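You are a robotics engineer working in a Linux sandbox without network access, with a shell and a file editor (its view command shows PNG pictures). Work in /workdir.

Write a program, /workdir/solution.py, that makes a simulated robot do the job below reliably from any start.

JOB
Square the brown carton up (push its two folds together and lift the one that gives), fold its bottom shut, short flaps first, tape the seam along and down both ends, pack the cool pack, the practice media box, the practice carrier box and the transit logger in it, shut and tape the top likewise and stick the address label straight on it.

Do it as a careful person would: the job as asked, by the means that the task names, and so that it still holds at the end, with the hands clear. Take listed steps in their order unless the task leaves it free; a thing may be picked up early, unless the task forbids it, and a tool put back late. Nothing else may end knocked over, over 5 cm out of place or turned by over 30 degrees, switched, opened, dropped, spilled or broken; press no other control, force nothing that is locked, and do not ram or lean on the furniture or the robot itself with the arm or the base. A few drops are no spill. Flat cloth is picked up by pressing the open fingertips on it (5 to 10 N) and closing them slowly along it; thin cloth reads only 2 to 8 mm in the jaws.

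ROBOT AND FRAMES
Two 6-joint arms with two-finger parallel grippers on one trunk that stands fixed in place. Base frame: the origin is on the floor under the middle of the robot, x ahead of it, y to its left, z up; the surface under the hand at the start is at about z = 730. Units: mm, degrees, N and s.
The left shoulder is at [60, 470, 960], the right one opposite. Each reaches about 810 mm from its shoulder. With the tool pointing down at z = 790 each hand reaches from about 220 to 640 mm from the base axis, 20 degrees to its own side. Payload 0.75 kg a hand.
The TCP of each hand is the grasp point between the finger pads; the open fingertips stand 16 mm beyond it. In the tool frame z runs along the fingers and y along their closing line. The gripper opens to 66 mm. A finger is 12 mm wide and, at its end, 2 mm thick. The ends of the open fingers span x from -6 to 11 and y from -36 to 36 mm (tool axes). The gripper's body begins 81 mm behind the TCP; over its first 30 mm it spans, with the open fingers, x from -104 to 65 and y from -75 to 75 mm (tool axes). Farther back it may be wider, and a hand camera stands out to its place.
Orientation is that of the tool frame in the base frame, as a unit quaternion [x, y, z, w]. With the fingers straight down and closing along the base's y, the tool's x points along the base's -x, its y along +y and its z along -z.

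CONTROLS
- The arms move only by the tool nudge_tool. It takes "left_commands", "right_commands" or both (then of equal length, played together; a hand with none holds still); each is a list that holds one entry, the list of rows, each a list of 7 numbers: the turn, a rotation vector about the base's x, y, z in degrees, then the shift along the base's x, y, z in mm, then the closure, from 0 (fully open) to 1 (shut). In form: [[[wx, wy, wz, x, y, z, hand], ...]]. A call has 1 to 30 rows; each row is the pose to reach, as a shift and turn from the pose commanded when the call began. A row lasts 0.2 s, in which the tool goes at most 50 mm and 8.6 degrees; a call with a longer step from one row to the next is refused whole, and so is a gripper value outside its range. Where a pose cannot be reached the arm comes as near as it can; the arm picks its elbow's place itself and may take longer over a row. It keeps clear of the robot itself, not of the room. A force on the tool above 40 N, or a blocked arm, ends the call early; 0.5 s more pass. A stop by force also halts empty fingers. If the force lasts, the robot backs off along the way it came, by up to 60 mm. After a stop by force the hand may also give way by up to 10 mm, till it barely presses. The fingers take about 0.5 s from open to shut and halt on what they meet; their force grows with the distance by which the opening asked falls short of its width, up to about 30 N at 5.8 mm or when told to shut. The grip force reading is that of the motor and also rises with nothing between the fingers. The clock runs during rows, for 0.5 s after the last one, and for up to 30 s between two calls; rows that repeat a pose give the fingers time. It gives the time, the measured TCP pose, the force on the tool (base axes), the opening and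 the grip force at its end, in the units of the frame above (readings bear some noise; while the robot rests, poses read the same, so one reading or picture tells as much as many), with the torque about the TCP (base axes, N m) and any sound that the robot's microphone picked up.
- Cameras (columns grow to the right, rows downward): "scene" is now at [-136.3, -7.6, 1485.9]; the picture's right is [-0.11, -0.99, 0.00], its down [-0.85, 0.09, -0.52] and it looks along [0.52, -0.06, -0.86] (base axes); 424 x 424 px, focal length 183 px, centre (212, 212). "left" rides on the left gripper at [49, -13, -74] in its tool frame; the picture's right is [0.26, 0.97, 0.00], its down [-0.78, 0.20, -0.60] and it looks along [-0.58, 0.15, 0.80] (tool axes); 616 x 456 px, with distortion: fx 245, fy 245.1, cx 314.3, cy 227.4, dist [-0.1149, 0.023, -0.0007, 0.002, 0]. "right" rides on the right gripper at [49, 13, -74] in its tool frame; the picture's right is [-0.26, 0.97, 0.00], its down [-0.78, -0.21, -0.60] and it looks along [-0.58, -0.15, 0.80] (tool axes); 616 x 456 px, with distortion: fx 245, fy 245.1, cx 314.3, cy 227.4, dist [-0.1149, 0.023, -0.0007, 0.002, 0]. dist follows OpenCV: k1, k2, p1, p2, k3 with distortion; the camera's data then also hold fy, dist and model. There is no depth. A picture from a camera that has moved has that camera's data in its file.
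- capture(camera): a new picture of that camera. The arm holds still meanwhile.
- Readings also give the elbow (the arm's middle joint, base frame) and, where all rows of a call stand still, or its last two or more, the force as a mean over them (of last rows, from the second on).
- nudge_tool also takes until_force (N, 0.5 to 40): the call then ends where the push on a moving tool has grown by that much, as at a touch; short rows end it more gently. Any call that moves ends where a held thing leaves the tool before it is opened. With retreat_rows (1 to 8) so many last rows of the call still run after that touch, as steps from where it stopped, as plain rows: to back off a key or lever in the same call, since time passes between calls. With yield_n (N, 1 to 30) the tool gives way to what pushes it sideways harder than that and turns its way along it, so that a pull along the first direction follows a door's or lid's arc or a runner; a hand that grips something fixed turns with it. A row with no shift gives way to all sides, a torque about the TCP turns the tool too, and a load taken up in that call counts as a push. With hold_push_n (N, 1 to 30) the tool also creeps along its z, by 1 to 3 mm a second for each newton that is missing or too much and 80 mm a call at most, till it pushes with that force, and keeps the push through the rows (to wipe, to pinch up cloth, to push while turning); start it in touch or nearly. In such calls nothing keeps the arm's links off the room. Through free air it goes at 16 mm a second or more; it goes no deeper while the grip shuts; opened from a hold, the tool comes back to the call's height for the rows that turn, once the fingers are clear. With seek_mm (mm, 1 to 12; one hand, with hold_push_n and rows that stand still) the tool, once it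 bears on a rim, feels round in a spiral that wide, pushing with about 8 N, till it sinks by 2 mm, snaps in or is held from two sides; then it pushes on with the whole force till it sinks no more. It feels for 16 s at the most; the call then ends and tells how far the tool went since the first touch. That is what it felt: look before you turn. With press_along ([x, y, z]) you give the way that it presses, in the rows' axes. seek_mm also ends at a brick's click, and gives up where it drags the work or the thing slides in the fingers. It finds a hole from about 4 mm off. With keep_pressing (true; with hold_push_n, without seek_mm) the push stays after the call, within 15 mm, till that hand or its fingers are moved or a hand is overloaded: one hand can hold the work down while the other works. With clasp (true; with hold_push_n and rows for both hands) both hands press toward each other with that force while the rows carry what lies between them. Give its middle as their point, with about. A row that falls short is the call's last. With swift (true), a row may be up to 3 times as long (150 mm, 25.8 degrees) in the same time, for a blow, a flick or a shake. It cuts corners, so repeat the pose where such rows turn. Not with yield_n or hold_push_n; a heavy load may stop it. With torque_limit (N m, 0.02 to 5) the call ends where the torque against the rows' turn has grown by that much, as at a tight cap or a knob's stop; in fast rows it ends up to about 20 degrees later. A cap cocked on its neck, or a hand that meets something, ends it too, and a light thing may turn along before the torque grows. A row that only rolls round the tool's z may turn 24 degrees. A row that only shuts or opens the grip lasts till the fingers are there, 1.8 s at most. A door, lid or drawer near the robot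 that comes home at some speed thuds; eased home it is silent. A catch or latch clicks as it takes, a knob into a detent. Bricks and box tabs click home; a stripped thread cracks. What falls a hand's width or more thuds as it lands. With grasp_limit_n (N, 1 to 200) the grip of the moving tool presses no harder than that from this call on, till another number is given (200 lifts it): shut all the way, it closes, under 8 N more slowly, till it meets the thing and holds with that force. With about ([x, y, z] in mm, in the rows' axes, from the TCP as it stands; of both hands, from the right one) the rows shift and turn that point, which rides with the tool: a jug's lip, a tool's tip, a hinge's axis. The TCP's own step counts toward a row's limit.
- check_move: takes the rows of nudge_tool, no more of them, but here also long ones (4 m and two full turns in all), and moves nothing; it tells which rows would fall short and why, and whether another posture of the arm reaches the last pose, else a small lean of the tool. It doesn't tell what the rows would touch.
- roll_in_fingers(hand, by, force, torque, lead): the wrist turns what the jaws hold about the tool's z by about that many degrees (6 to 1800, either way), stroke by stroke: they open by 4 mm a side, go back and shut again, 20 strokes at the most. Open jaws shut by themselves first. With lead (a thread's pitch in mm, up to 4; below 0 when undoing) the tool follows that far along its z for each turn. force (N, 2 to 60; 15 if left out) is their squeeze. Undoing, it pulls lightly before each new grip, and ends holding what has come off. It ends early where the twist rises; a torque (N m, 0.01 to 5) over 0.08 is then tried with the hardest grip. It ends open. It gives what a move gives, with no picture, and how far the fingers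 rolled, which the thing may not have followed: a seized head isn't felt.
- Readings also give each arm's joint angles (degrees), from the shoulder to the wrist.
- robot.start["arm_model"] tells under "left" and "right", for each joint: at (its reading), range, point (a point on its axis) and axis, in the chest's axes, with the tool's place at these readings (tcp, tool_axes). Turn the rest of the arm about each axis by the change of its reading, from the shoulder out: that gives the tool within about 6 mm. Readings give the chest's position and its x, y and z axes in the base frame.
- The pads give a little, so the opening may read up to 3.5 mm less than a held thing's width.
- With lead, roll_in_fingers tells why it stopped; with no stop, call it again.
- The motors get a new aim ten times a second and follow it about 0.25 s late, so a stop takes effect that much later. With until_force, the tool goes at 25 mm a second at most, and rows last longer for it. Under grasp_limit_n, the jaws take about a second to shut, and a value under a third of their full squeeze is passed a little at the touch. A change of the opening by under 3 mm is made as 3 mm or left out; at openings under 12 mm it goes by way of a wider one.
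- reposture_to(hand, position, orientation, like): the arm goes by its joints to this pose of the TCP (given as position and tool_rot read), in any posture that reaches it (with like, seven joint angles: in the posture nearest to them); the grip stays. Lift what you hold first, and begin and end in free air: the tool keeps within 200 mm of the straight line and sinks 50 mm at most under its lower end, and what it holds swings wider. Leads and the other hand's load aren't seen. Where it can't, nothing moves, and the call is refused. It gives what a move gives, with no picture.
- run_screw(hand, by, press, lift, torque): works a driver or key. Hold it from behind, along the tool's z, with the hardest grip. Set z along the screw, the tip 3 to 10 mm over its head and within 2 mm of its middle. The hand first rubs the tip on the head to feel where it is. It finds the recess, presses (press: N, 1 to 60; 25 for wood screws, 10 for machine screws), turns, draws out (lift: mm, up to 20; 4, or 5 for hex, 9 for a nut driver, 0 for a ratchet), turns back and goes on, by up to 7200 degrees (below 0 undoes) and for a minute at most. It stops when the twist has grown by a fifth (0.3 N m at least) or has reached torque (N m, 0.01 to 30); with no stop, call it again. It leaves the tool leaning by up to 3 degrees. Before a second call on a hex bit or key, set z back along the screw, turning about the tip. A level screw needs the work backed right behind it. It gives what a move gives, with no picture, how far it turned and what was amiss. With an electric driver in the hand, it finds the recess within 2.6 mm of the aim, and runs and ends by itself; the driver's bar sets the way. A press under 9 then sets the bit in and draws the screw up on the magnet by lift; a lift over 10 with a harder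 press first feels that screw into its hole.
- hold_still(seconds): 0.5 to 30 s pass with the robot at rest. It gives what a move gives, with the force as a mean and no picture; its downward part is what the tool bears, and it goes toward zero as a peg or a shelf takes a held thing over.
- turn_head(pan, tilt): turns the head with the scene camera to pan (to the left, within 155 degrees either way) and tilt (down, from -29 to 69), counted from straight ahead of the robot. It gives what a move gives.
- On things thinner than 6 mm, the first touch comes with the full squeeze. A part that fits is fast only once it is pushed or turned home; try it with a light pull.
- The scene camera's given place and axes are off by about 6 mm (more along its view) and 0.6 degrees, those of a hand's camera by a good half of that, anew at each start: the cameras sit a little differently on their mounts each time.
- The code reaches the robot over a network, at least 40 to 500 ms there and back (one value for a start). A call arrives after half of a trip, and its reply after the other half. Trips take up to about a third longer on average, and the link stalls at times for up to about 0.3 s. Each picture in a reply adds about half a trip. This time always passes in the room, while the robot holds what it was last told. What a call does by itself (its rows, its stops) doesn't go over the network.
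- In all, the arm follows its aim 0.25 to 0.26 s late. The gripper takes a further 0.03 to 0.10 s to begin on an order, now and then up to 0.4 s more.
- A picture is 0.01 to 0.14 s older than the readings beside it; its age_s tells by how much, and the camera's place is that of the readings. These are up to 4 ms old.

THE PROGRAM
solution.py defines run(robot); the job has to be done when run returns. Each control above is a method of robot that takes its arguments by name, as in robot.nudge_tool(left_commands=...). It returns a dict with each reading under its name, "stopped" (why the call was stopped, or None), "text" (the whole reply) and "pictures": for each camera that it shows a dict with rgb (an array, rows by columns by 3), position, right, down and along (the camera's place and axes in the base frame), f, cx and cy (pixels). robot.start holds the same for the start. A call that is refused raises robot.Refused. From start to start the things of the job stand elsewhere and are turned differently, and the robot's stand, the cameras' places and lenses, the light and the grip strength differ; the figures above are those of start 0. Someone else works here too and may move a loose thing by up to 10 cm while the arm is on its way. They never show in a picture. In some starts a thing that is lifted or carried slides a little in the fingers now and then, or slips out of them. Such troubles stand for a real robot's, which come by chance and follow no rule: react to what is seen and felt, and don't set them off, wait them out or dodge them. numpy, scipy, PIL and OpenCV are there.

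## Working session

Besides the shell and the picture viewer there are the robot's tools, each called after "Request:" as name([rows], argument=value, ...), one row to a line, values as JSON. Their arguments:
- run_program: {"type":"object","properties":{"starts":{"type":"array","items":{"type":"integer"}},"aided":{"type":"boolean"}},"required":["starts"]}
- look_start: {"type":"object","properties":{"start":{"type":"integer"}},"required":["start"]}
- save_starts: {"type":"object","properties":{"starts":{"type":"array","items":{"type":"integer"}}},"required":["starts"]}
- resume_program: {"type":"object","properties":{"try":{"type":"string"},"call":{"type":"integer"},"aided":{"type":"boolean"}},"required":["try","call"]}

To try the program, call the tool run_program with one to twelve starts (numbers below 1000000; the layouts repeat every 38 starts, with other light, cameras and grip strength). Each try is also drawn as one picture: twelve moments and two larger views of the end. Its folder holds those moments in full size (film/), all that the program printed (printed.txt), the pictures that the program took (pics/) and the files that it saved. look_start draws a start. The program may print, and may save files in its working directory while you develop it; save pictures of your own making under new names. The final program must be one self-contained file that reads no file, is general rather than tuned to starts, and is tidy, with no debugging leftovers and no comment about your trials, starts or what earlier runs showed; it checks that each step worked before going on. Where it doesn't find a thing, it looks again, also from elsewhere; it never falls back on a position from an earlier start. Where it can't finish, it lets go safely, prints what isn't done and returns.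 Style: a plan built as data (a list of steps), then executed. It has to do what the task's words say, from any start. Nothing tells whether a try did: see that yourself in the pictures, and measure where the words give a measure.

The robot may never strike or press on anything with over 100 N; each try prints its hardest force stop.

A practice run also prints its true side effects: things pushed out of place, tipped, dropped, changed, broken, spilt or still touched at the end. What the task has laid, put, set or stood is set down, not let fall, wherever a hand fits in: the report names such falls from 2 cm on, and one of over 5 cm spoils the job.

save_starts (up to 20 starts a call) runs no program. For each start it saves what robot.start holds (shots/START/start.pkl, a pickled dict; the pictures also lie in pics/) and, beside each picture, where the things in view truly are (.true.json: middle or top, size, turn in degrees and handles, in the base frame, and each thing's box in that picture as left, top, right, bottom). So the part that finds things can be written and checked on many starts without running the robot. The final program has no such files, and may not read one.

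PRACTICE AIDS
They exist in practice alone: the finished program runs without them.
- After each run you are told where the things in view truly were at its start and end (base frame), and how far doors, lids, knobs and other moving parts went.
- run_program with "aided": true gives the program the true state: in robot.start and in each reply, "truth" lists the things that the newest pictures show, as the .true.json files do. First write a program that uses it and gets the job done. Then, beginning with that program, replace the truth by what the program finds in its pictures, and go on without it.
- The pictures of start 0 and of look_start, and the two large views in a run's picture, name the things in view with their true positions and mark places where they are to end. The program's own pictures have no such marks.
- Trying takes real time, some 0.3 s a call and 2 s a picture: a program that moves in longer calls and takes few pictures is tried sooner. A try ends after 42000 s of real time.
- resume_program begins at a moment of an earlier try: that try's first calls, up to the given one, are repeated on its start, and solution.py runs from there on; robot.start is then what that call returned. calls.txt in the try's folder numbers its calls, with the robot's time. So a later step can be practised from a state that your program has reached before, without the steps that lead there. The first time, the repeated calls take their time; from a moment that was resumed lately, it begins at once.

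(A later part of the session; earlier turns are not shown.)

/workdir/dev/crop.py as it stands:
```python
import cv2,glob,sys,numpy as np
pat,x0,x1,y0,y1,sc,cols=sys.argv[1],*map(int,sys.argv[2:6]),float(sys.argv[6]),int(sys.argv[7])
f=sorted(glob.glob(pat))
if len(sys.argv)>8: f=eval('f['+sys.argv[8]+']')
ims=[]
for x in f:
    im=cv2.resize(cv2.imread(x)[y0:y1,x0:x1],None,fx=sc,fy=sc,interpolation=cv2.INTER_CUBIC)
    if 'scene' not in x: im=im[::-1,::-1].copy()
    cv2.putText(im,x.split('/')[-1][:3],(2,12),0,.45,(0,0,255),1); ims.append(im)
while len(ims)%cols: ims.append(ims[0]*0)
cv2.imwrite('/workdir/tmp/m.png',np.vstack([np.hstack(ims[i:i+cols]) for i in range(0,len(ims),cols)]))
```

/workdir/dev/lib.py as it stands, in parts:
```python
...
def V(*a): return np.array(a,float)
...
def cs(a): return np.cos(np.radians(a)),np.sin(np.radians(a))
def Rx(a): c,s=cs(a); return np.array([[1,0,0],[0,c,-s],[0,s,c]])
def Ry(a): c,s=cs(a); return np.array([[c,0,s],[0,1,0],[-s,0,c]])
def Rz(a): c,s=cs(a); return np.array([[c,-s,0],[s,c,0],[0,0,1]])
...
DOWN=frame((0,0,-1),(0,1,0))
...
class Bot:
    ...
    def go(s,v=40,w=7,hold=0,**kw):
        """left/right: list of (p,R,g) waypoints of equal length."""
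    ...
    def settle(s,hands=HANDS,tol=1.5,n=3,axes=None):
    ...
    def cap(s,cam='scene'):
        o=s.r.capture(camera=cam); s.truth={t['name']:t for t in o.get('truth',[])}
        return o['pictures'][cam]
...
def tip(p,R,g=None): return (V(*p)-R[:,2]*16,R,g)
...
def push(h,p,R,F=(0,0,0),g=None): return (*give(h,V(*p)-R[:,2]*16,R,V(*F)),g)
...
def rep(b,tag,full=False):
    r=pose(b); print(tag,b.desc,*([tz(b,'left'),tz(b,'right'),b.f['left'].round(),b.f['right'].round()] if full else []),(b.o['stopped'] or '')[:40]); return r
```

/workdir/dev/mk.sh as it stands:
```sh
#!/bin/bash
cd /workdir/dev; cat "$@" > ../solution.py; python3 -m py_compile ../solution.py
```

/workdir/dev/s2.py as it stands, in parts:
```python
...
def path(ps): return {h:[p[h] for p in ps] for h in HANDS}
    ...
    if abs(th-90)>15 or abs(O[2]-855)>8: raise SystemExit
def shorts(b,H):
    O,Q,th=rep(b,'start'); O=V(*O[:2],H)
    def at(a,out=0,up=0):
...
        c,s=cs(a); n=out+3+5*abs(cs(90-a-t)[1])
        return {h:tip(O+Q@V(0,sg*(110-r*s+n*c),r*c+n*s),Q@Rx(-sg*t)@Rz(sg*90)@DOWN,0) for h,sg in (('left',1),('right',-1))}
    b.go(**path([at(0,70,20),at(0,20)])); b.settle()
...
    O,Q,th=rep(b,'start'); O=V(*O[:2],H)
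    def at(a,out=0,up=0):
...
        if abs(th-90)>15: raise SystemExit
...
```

View /workdir/tmp/m.png

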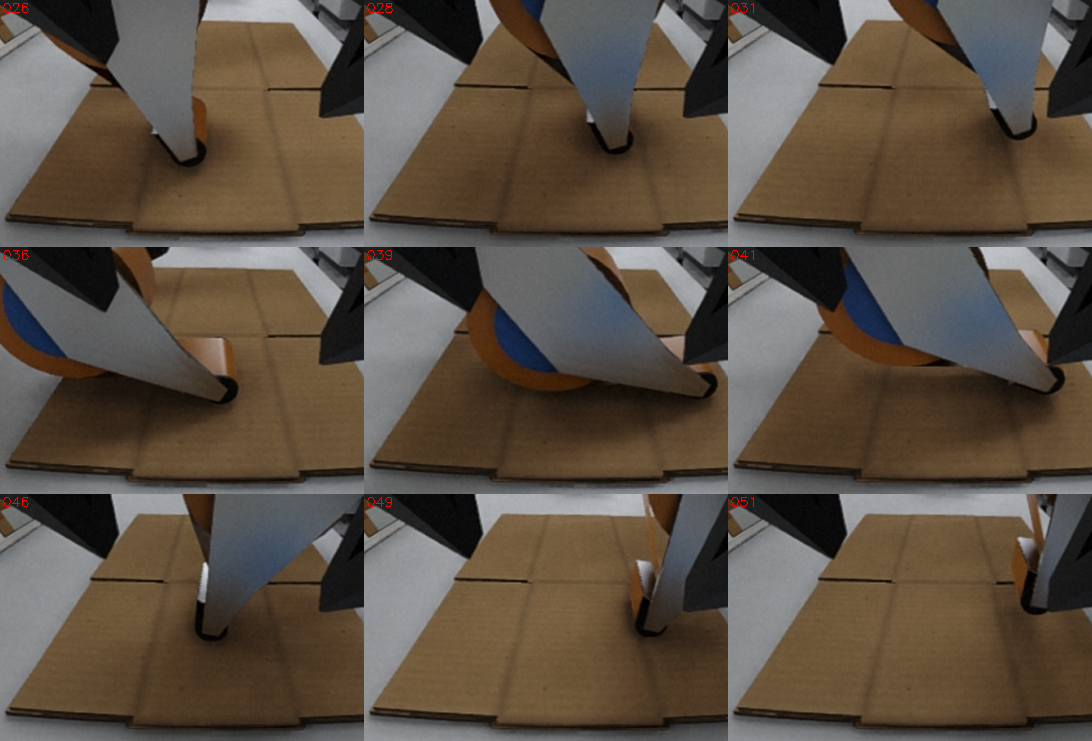

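```bash
cd /workdir
python3 - <<'E'
s=open('dev/s2.py').read()
s=s[:s.index('def shorts')]+'''def shorts(b,H):
    O,Q,th=rep(b,'start'); O=V(*O[:2],H)
    def at(a,out=0,up=0):
        K=(0,30,60,90,120); r=np.interp(a,K,(55,55,52,42,36))+up; t=np.interp(a,K,(78,55,30,22,18))
        c,s=cs(a); n=out+3+5*abs(cs(90-a-t)[1])
        return {h:tip(O+Q@V(0,sg*(110-r*s+n*c),r*c+n*s),Q@Rx(-sg*t)@Rz(sg*90)@DOWN,0) for h,sg in (('left',1),('right',-1))}
    b.go(**path([at(0,70,20),at(0,20)])); b.settle()
    b.go(**path([at(x) for x in np.linspace(0,90,10)]),v=8,w=4); b.settle(n=1); rep(b,90,1)
    b.go(**at(108),v=4); rep(b,105,1)
    b.go(**path([at(90),at(60),at(45,20),at(40,50,80)]),v=15); rep(b,'end')
def longs(b,H):
    O,Q,th=rep(b,'start'); O=V(*O[:2],H)
    def at(a,out=0,up=0):
        r=np.interp(a,(0,45,90),(58,55,45)); y=np.interp(a,(45,90),(0,25)); c,s=cs(a); n=out+5
        return {h:tip(O+Q@V(-sg*(75-r*s+n*c+35),sg*(y+up),r*c+n*s+up),Q@Rx(-sg*40)@Rz(sg*90)@DOWN,0) for h,sg in (('left',1),('right',-1))}
    b.go(**path([at(0,25,70),at(0,25)])); b.settle(); a0=0
    for a in (10,25,45,70,90):
        b.go(**path([at(x) for x in np.linspace(a0,a,4)]),v=6,w=4); b.settle(n=1); O1,Q1,th=rep(b,a,1); a0=a
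        if abs(th-90)>15: raise SystemExit
    b.go(**path([at(70),at(50),at(45,10,60)]),v=12); rep(b,'end'); b.cap('left')
'''
open('dev/s2.py','w').write(s)
E
cat > dev/r.py <<'E'
def run(robot):
    b=Bot(robot); shorts(b,730+126+47); longs(b,907)
E
dev/mk.sh lib.py s1.py s2.py s3.py r.py
```

```text
(no output)
```

Request:
resume_program(try="032_start3", call=57, aided=true)

```text
start 3: the program ran to its end; ended at 146 s after 33 calls; force stops 3, the hardest at 59 N; side effects: none; picture: runs/039_start3/film.png
truly, at the start (base frame, mm): brown carton middle [420.0, -15.0, 732.0], turned -90.0 degrees; cool pack middle [367.0, 174.0, 742.0], turned 162.0 degrees; brown carton inside top [375.0, -15.0, 808.0], turned -90.0 degrees; practice media box middle [363.0, 392.0, 749.0], turned -106.0 degrees; practice carrier box middle [549.0, 256.0, 743.0], turned -108.0 degrees; transit logger middle [432.0, 276.0, 739.0], turned 107.0 degrees; address label middle [375.0, -535.0, 806.0], turned -90.0 degrees; brown carton back bottom flap middle [331.0, -165.0, 741.0], turned to 0.0 degrees (shut 90.0, open 0.0); brown carton back wall middle [420.0, -165.0, 741.0], turned to 178.0 degrees (shut 90.0, open 0.0); brown carton front bottom flap middle [331.0, -15.0, 732.0], turned to 0.0 degrees (shut 90.0, open 0.0); brown carton left bottom flap middle [335.0, 20.0, 738.0], turned to 0.0 degrees (shut 90.0, open 0.0); brown carton left wall middle [420.0, 20.0, 738.0], turned to 2.0 degrees (shut 90.0, open 0.0); brown carton back top flap middle [509.0, -165.0, 741.0], turned to 0.0 degrees (shut 90.0, open 0.0); brown carton front top flap middle [509.0, -15.0, 732.0], turned to 0.0 degrees (shut 90.0, open 0.0); brown carton left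 top flap middle [505.0, 20.0, 738.0], turned to 0.0 degrees (shut 90.0, open 0.0); blue tape gun middle [444.0, -391.0, 759.0], turned 10.0 degrees
truly, at the end (base frame, mm): brown carton middle [296.0, -60.0, 856.0], turned -90.0 degrees; cool pack middle [367.0, 191.0, 742.0], turned 166.0 degrees; brown carton inside top [373.0, -61.0, 901.0], turned -90.0 degrees; practice media box middle [363.0, 392.0, 749.0], turned -106.0 degrees; practice carrier box middle [549.0, 256.0, 743.0], turned -108.0 degrees; transit logger middle [432.0, 276.0, 739.0], turned 107.0 degrees; address label middle [375.0, -535.0, 806.0], turned -90.0 degrees; brown carton back bottom flap middle [449.0, -62.0, 945.0], turned to 1.4 degrees (shut 90.0, open 0.0); brown carton front bottom flap middle [297.0, -60.0, 945.0], turned to 1.4 degrees (shut 90.0, open 0.0); brown carton right bottom flap middle [372.0, -144.0, 928.0], turned to 49.9 degrees (shut 90.0, open 0.0); brown carton left bottom flap middle [373.0, 21.0, 927.0], turned to 51.0 degrees (shut 90.0, open 0.0); brown carton back wall middle [450.0, -62.0, 856.0], turned to 90.3 degrees (shut 90.0, open 0.0); brown carton right wall middle [372.0, -173.0, 856.0], turned to 89.7 degrees (shut 90.0, open 0.0); brown carton left wall middle [374.0, 51.0, 856.0], turned to 89.7 degrees (shut 90.0, open 0.0); brown carton back top flap middle [450.0, -62.0, 768.0], turned to -1.3 degrees (shut 90.0, open 0.0); brown carton front top flap middle [297.0, -60.0, 768.0], turned to 1.3 degrees (shut 90.0, open 0.0)
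truly, parts that move: brown carton back bottom flap turns from 90 (shut) to 0 (open) degrees: 0 at the start, 0 to 4.2 on the way, 1.4 at the end; brown carton back wall turns from 90 (shut) to 0 (open) degrees: 178 at the start, 45 to 178 on the way, 90.3 at the end; brown carton front bottom flap turns from 90 (shut) to 0 (open) degrees: 0 at the start, 0 to 4.2 on the way, 1.4 at the end; brown carton left bottom flap turns from 90 (shut) to 0 (open) degrees: 0 at the start, 0 to 99.1 on the way, 51 at the end; brown carton left wall turns from 90 (shut) to 0 (open) degrees: 2 at the start, 2 to 135 on the way, 89.7 at the end; brown carton back top flap turns from 90 (shut) to 0 (open) degrees: 0 at the start, -5.8 to 2.8 on the way, -1.3 at the end; brown carton front top flap turns from 90 (shut) to 0 (open) degrees: 0 at the start, -1.5 to 7.5 on the way, 1.3 at the end; brown carton left top flap turns from 90 (shut) to 0 (open) degrees: 0 at the start, 0 to 0 on the way, 0 at the end
start O=[397.5 -37.7 856.1] yaw=5.1 u=[  0.    0.1 -57.3] roll=0 th=85.3  
90 O=[392.7 -35.  856.3] yaw=7.2 u=[ -0.    0.  -57.3] roll=0 th=88.7 lb=82 rb=84 ft=4 [394.2  30.4 909.6] [ 407.4 -105.2  910. ] [ 0. -0.  5.] [-0. -1.  6.] 
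105 O=[389.2 -34.3 856.2] yaw=7.3 u=[  0.1   0.1 -57.3] roll=0 th=89.1 lb=99 rb=96 ft=6 [390.   31.5 898.3] [ 403.1 -104.1  900.8] [-4.  2.  4.] [1. 1. 6.] 
end O=[388.7 -34.3 856.3] yaw=7.2 u=[ -0.    0.  -57.3] roll=0 th=89.0 lb=51 rb=49 ft=2 
start O=[388.7 -34.3 856.3] yaw=7.2 u=[ -0.    0.  -57.3] roll=0 th=89.0 lb=51 rb=49 ft=2 
10 O=[382.  -40.8 856.3] yaw=3.7 u=[  0.    0.  -57.3] roll=0 th=89.9 bb=4 fb=4 lb=51 rb=49 [272.5 -54.  975.3] [503.9 -30.8 968.2] [-10.   7.   8.] [18.  6.  4.] 
25 O=[381.2 -49.5 856.3] yaw=2.4 u=[ -0.    0.  -57.3] roll=0 th=89.9 bb=4 fb=4 lb=51 rb=49 ft=1 [272.4 -61.1 976.2] [502.5 -41.8 969.2] [-25.  19.  18.] [26.  3.  8.] 
STOP stopped in row 5 (left hand): the arm was blocked (hand on something outside); the command
45 O=[381.8 -54.5 856.3] yaw=1.3 u=[  0.    0.  -57.3] roll=0 th=89.8 bb=2 fb=3 lb=51 rb=49 [270.9 -63.2 975.2] [503.4 -48.1 974.2] [-2.  3. -1.] [-8. -6. -1.] stopped in row 5 (left hand): the arm wa
STOP stopped in row 2 (left hand): the force on the tool passed its limit at 59 N (the readings
70 O=[375.9 -60.2 856.5] yaw=-0.3 u=[  0.2   0.1 -57.3] roll=0 th=89.9 bb=3 fb=2 lb=51 rb=49 ft=3 [264.7 -63.9 973.7] [498.3 -58.6 973.3] [-2.  3.  3.] [-2. -3.  1.] stopped in row 2 (left hand): the force 
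STOP stopped in row 3 (right hand): the force on the tool passed its limit at 45 N (the reading
90 O=[372.  -60.9 856.3] yaw=-0.5 u=[  0.    0.1 -57.3] roll=0 th=89.7 bb=3 fb=3 lb=51 rb=49 ft=4 [257.9 -59.9 970.1] [495.1 -59.9 973. ] [-3.  4. -0.] [ 0. -2. -0.] stopped in row 3 (right hand): the force
end O=[373.  -60.9 856.3] yaw=-0.5 u=[  0.    0.1 -57.3] roll=0 th=89.7 lb=51 rb=49
```

```bash
cd /workdir
python3 - <<'E'
s=open('dev/s2.py').read()
s=s[:s.index('def longs')]+'''def longs(b,H):
    O,Q,th=rep(b,'start'); O=V(*O[:2],H)
    def at(h,x,y,z,tau=0,g=0,F=0,lean=25):
        sg=1 if h=='left' else -1; R=Q@Ry(-tau)@Rx(-sg*lean)@Rz(sg*90)@DOWN
        return push(h,O+Q@(V(x,sg*y,z+2)+Ry(-tau)@X*34),R,(0,0,-F),g)
    L=lambda *a,**k:at('left',*a,**k); Rr=lambda *a,**k:at('right',*a,**k)
    def chk(tag):
        rep(b,tag,1)
        if b.o['stopped'] and 'left the tool' not in b.o['stopped']: raise SystemExit
    b.go(left=[L(-111,100,110),L(-111,80,60)],right=[Rr(43,100,110),Rr(43,80,60)]); b.settle()
    b.go(left=L(-111,70,-3),right=Rr(43,72,-1),v=8); b.settle(n=2); chk('down')
    b.go(left=L(-111,70,-3,g=1),hold=3); chk('pinch')
    b.go(right=[Rr(43,72,-1,t) for t in (12,24,35)],w=5); b.settle('right',n=1); chk('tilt')
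    b.go(right=Rr(10,72,-1,35),v=5); chk(10)
    b.go(right=Rr(-8,72,-1,35),v=5); chk(-8)
    b.go(right=[Rr(-27,72,3,18),Rr(-33,72,7)],v=5,w=4); b.settle('right',n=1); chk('flat')
    b.go(right=[Rr(-25,72,60),Rr(42,72,60)],v=15); chk('rest')
    b.go(right=[Rr(42,72,12),Rr(40,72,7,F=8)],v=8); chk('hold')
    b.go(left=L(-111,70,-3),hold=2); b.go(left=[L(-105,70,58)]+[L(-75+r*cs(a)[1]-5*cs(a)[0],70,4+r*cs(a)[0]+4*cs(a)[1]) for a,r in ((0,55),(30,54),(50,50),(70,45),(90,41))]+[L(-34,70,7,F=8)],v=8); chk('near')
    b.go(right=[Rr(40,72,60),Rr(40,200,150)],v=20); chk('end'); b.cap('right')
'''
open('dev/s2.py','w').write(s)
E
cat > dev/r.py <<'E'
def run(robot):
    b=Bot(robot); longs(b,903)
E
dev/mk.sh lib.py s1.py s2.py s3.py r.py; sed -n 57,74p runs/039_start3/calls.txt | tr '\n' ';'
```

```text
57 102.8 s nudge_tool;58 103.0 s capture;59 105.7 s nudge_tool;60 106.6 s nudge_tool;61 107.5 s nudge_tool;62 112.7 s nudge_tool;63 113.6 s nudge_tool;64 113.9 s capture;65 115.3 s nudge_tool;66 115.5 s capture;67 118.7 s nudge_tool;68 119.0 s capture;69 119.3 s capture;70 121.6 s nudge_tool;71 122.6 s nudge_tool;72 123.5 s nudge_tool;73 124.4 s nudge_tool;74 126.8 s nudge_tool;
```

```bash
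cd /workdir && cat dev/lib.py
```

```text
import numpy as np, cv2, pickle, time
from scipy.spatial.transform import Rotation as Rot
np.set_printoptions(precision=1, suppress=True, linewidth=200)
HANDS=('left','right')
SH={'left':np.array([60.,470,960]),'right':np.array([60.,-470,960])}
L1,L2,L3=305.9,300.,199.7
OFF=11.25
LIM=np.array([[-175,175],[-104,70],[2,178],[-175,175],[-105,126],[-175,175.]])
def V(*a): return np.array(a,float)
X,Y,Z=np.eye(3)
def norm(v): return float(np.linalg.norm(v))
def unit(v): v=np.asarray(v,float); return v/np.linalg.norm(v)
def rot(axis,a): return Rot.from_rotvec(unit(axis)*np.radians(a)).as_matrix()
def cs(a): return np.cos(np.radians(a)),np.sin(np.radians(a))
def Rx(a): c,s=cs(a); return np.array([[1,0,0],[0,c,-s],[0,s,c]])
def Ry(a): c,s=cs(a); return np.array([[c,0,s],[0,1,0],[-s,0,c]])
def Rz(a): c,s=cs(a); return np.array([[c,-s,0],[s,c,0],[0,0,1]])
def rv(R): return np.degrees(Rot.from_matrix(R).as_rotvec())
def vr(v): return Rot.from_rotvec(np.radians(v)).as_matrix()
def frame(z,y=None,x=None):
    z=unit(z)
    if y is not None:
        x=unit(np.cross(y,z)); y=np.cross(z,x)
    else:
        y=unit(np.cross(z,x)); x=np.cross(y,z)
    return np.column_stack([x,y,z])
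DOWN=frame((0,0,-1),(0,1,0))
def fk(h,q):
    sg=-1 if h=='left' else 1
    R1=Rz(sg*q[0]); R3=R1@Ry(q[1]+q[2]); R=R3@Rz(sg*q[3])@Ry(q[4])@Rz(sg*q[5])
    return SH[h]+(R1@Ry(q[1]+OFF))[:,2]*L1+R3[:,2]*L2+R[:,2]*L3,R
def ik(h,p,R,near=None):
    sg=-1 if h=='left' else 1
    w=p-R[:,2]*L3-SH[h]
    yaw=np.degrees(np.arctan2(w[1],w[0])); r=np.hypot(w[0],w[1]); d=np.linalg.norm(w)
    el=np.degrees(np.arccos(np.clip((d*d-L1*L1-L2*L2)/(2*L1*L2),-1,1)))
    a=np.degrees(np.arctan2(r,w[2]))-np.degrees(np.arctan2(L2*np.sin(np.radians(el)),L1+L2*np.cos(np.radians(el))))
    M=(Rz(yaw)@Ry(a+el)).T@R
    out=[]
    for s in (1,-1):
        b=s*np.degrees(np.arccos(np.clip(M[2,2],-1,1)))
        c=np.degrees(np.arctan2(s*M[1,2],s*M[0,2])); e=np.degrees(np.arctan2(s*M[2,1],-s*M[2,0]))
        out.append(np.array([sg*yaw,a-OFF,el+OFF,sg*c,b,sg*e]))
    return out[0] if near is None else min(out,key=lambda q:abs(q-near).sum())
def margin(q): return min((q-LIM[:,0]).min(),(LIM[:,1]-q).min(),q[2]-OFF-8)
OFFS={'left':V(.07,-.1,-.09,1.68,-2.09,-1),'right':V(-1.7,-.21,.28,2.61,.99,-.12)}
def split(R0,R1):
    ax=np.cross(R0[:,2],R1[:,2]); sw=ax/(norm(ax)+1e-12)*np.degrees(np.arctan2(norm(ax),R0[:,2]@R1[:,2]))
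    M=(vr(sw)@R0).T@R1; return sw,np.degrees(np.arctan2(M[1,0],M[0,0]))
class Bot:
    def __init__(s,robot):
        s.r=robot; s.log=[]; s.off=dict(OFFS); s.take(robot.start)
        s.cp={h:s.p[h].copy() for h in HANDS}; s.cR={h:s.R[h].copy() for h in HANDS}
        s.g={h:(0. if s.gap[h]>64 else 1. if s.gf[h]>5 else 1-s.gap[h]/66) for h in HANDS}
    def shift(s,h,p,R,sg):
        q=ik(h,p,R,s.q[h]); p0,R0=fk(h,q); p1,R1=fk(h,q+sg*s.off[h])
        return p+p1-p0,R1@R0.T@R
    def take(s,o):
        s.o=o; s.q={h:np.delete(V(*o[h+'_joint angles']),2) for h in HANDS}; s.p={}; s.R={}; s.raw={}
        for h in HANDS:
            s.raw[h]=V(*o[h+'_position']),Rot.from_quat(o[h+'_tool_rot']).as_matrix()
            s.p[h],s.R[h]=s.shift(h,*s.raw[h],1)
        s.f={h:V(*o[h+'_ft_force']) for h in HANDS}
        s.gap={h:o[h+'_finger_gap'] for h in HANDS}
        s.gf={h:o[h+'_grip_force'] for h in HANDS}
        for k,v in o.items():
            if 'sound' in k or 'heard' in k: print('SOUND',v)
    def show(s,tag='',hands=HANDS):
        for h in ([hands] if isinstance(hands,str) else hands):
            print(f"{tag} t={s.o['clock']:.0f} {h[0]} p={s.p[h]} e={s.p[h]-s.cp[h]} er={rv(s.R[h]@s.cR[h].T)} f={s.f[h]} gap={s.gap[h]} q={s.q[h].round().astype(int)}",(s.o.get('stopped') or '')[:90])
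    def go(s,v=40,w=7,hold=0,**kw):
        """left/right: list of (p,R,g) waypoints of equal length."""
        W={h:kw.pop(h) for h in HANDS if h in kw}
        W={h:(x if isinstance(x,list) else [x]) for h,x in W.items()}
        cur={h:(s.cp[h],s.cR[h],s.g[h]) for h in W}
        rows={h:[] for h in W}; qq=dict(s.q)
        for i in range(len(next(iter(W.values())))):
            tg={h:tuple(c if a is None else a for a,c in zip(tuple(W[h][i])+(None,)*(3-len(W[h][i])),cur[h])) for h in W}
            tw={}
            for h in W:
                sw,t=split(cur[h][1],tg[h][1]); best=None
                for t2 in ([t] if abs(t)<25 and norm(sw)<40 else (t,t-360*np.sign(t))):
                    q=qq[h]; m=99
                    for k in np.linspace(0,1,13)[1:]:
                        q1=ik(h,cur[h][0]+(tg[h][0]-cur[h][0])*k,vr(sw*k)@cur[h][1]@Rz(t2*k),q); m=min(m,margin(q1),70-abs(q1-q).max()); q=q1
                    if best is None or m>best[0]+3 and best[0]<3: best=m,t2,q
                tw[h]=sw,best[1]; qq[h]=best[2]
            n=max(int(np.ceil(max(norm(tg[h][0]-cur[h][0])/v,np.hypot(norm(tw[h][0]),tw[h][1])/w,1e-3))) for h in W)
            for h in W:
                for k in range(1,n+1):
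                    rows[h].append((cur[h][0]+(tg[h][0]-cur[h][0])*k/n,vr(tw[h][0]*k/n)@cur[h][1]@Rz(tw[h][1]*k/n),tg[h][2]))
            cur=tg
        for h in W:
            rows[h]+=[rows[h][-1]]*hold
            m=min(margin(ik(h,p,R,s.q[h])) for p,R,g in rows[h])
            if m<1: print('LIMIT',h,m,ik(h,*rows[h][-1][:2],s.q[h]))
        N=len(next(iter(rows.values())))
        for i in range(0,N,30):
            cmd={}
            for h in W:
                p0,R0=s.shift(h,s.cp[h],s.cR[h],-1); cmd[h+'_commands']=[[]]
                for p,R,g in rows[h][i:i+30]:
                    p,R=s.shift(h,p,R,-1); cmd[h+'_commands'][0].append([*map(float,rv(R@R0.T)),*map(float,p-p0),float(g)])
            s.take(s.r.nudge_tool(**cmd,**kw))
            for h in W: s.cp[h],s.cR[h],s.g[h]=rows[h][i:i+30][-1]
            if not s.o['stopped']:
                for h in W: s.log.append((h,ik(h,*s.shift(h,s.cp[h],s.cR[h],-1),s.q[h]),s.q[h],s.f[h],V(*s.o[h+'_moment']),ik(h,*s.raw[h],s.q[h])))
            if 'short' in s.o['text']: print('TEXT',[l for l in s.o['text'].splitlines() if 'short' in l])
            if s.o['stopped']:
                'changed by as much' in s.o['stopped'] or print('STOP',s.o['stopped'][:90])
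                for h in W: s.cp[h],s.cR[h]=s.p[h].copy(),s.R[h].copy()
                return s.o['stopped']
    def settle(s,hands=HANDS,tol=1.5,n=3,axes=None):
        hands=[hands] if isinstance(hands,str) else hands
        for i in range(n):
            W={}
            for h in hands:
                e=s.cp[h]-s.p[h]; r=rv(s.cR[h]@s.R[h].T)
                if axes is not None: e=e*axes
                if norm(e)>tol or norm(r)>tol*.6: W[h]=(s.cp[h]+e*.9,vr(r*.9)@s.cR[h])
            if not W: break
            keep=dict(s.cp),dict(s.cR); s.go(**W); s.cp,s.cR=keep
    def jump(s,h,p,R,like=None):
        q=ik(h,p,R,like)-s.off[h]; pp,RR=fk(h,q)
        s.take(s.r.reposture_to(hand=h,position=list(pp),orientation=list(Rot.from_matrix(RR).as_quat()),like=list(np.insert(q,2,0))))
        s.cp[h],s.cR[h]=p,R
    def cap(s,cam='scene'):
        o=s.r.capture(camera=cam); s.truth={t['name']:t for t in o.get('truth',[])}
        return o['pictures'][cam]
    def box(s,tag='',cam='scene'):
        s.cap(cam); T=s.truth; c=T.get('brown carton')
        print(tag,'BOX',c and (c['centre'],c['yaw'],c['tilt']),' '.join(''.join(w[0] for w in n.split()[2:])+'=%d'%t['now'] for n,t in sorted(T.items(),key=lambda a:a[0].split()[::-1]) if 'now' in t and (t['now']>1 or t['now']<-1)))
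CAMP={'left':V(49,-13,-74),'right':V(49,13,-74)}
CAMA={'left':V(-.58,.15,.80),'right':V(-.58,-.15,.80)}
CAMR={'left':V(.26,.97,0),'right':V(-.26,.97,0)}
def aim(h,eye,target,right):
    Rc=frame(V(*target)-V(*eye),x=right); Rt=frame(CAMA[h],x=CAMR[h]); R=Rc@Rt.T
    return V(*eye)-R@CAMP[h],R
def tip(p,R,g=None): return (V(*p)-R[:,2]*16,R,g)
def jac(h,q):
    p,R=fk(h,q); J=[]
    for d in np.eye(6)*.01:
        a,B=fk(h,q+d); J.append(np.r_[(a-p)/1000,np.radians(rv(B@R.T))]/np.radians(.01))
    return np.array(J).T
KP=V(70,170,190,65,90,30)
def give(h,p,R,F,near=None):
    q=ik(h,p,R,near); return fk(h,q+np.degrees(jac(h,q)[:3].T@F/KP))
def push(h,p,R,F=(0,0,0),g=None): return (*give(h,V(*p)-R[:,2]*16,R,V(*F)),g)
def tz(b,h): return b.p[h]+b.R[h][:,2]*16
def ang(b,tag='',full=False):
    b.cap(); T=b.truth; c=T.get('brown carton',{})
    a=[180-T[k]['now'] if 'back' in k else T[k]['now'] for k in ('brown carton back wall','brown carton left wall','brown carton right wall') if k in T]
    fl=' '.join(''.join(w[0] for w in n.split()[2:4])+'=%d'%t['now'] for n,t in sorted(T.items(),key=lambda a:a[0].split()[::-1]) if 'flap' in n and abs(t['now'])>1.5)
    print(tag,a and round(a[0],1),fl,*[c.get(k,'') for k in ('centre','yaw','tilt')],*([tz(b,'left'),tz(b,'right'),b.f['left'].round(),b.f['right'].round()] if full else []),(b.o['stopped'] or '')[:40])
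    return a[0] if a else None
def where(b):
    b.cap(); t=b.truth['brown carton inside']; Q=Rz(t['yaw']+90); return V(*t['top'][:2],0)+Q@V(45,0,0),Q
def touch(b,h,d=25): b.go(**{h:(b.cp[h]-Z*d,)},until_force=5,v=3); return tz(b,h)[2]
def pose(b,cams=('scene',)):
    T={}
    for c in cams: b.cap(c); T.update(b.truth)
    th=[180-t['now'] if 'back' in n else t['now'] for n,t in T.items() if n.endswith('wall')]; th=th[0] if th else 90
    c_,s=cs(th); M={'front':V(0,75*c_,-75*s-1.75),'back':V(0,-75*c_,75*s+1.75),'left':V(0,110+1.75*s,1.75*c_),'right':V(0,-110-1.75*s,-1.75*c_)}
    A=[];B=[]
    for n,t in T.items():
        w=n.split()
        if n=='brown carton': A.append(M['front']); B.append(t['centre'])
        elif w[-1]=='wall': A.append(M[w[2]]); B.append(t['centre'])
        elif w[-1]=='flap': A.append(M[w[2]]+X*(1 if w[3]=='top' else -1)*(50.75 if w[2] in('front','back') else 47)); B.append(t['pivot'])
    A=np.array(A);B=np.array(B,float); R=Rot.align_vectors(B-B.mean(0),A-A.mean(0))[0].as_matrix()
    O=B.mean(0)-R@A.mean(0); yaw=np.degrees(np.arctan2(-R[0,1],R[1,1]))
    fl=' '.join(''.join(w[0] for w in n.split()[2:4])+'=%d'%t['now'] for n,t in sorted(T.items(),key=lambda a:a[0].split()[::-1]) if 'flap' in n and abs(t['now'])>1.5)
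    b.desc=f"O={O} yaw={yaw:.1f} u={R[:,0]*57.3} roll={R[2,1]*57.3:.0f} th={th:.1f} {fl}"
    return O,Rz(yaw),th
def rep(b,tag,full=False):
    r=pose(b); print(tag,b.desc,*([tz(b,'left'),tz(b,'right'),b.f['left'].round(),b.f['right'].round()] if full else []),(b.o['stopped'] or '')[:40]); return r
```

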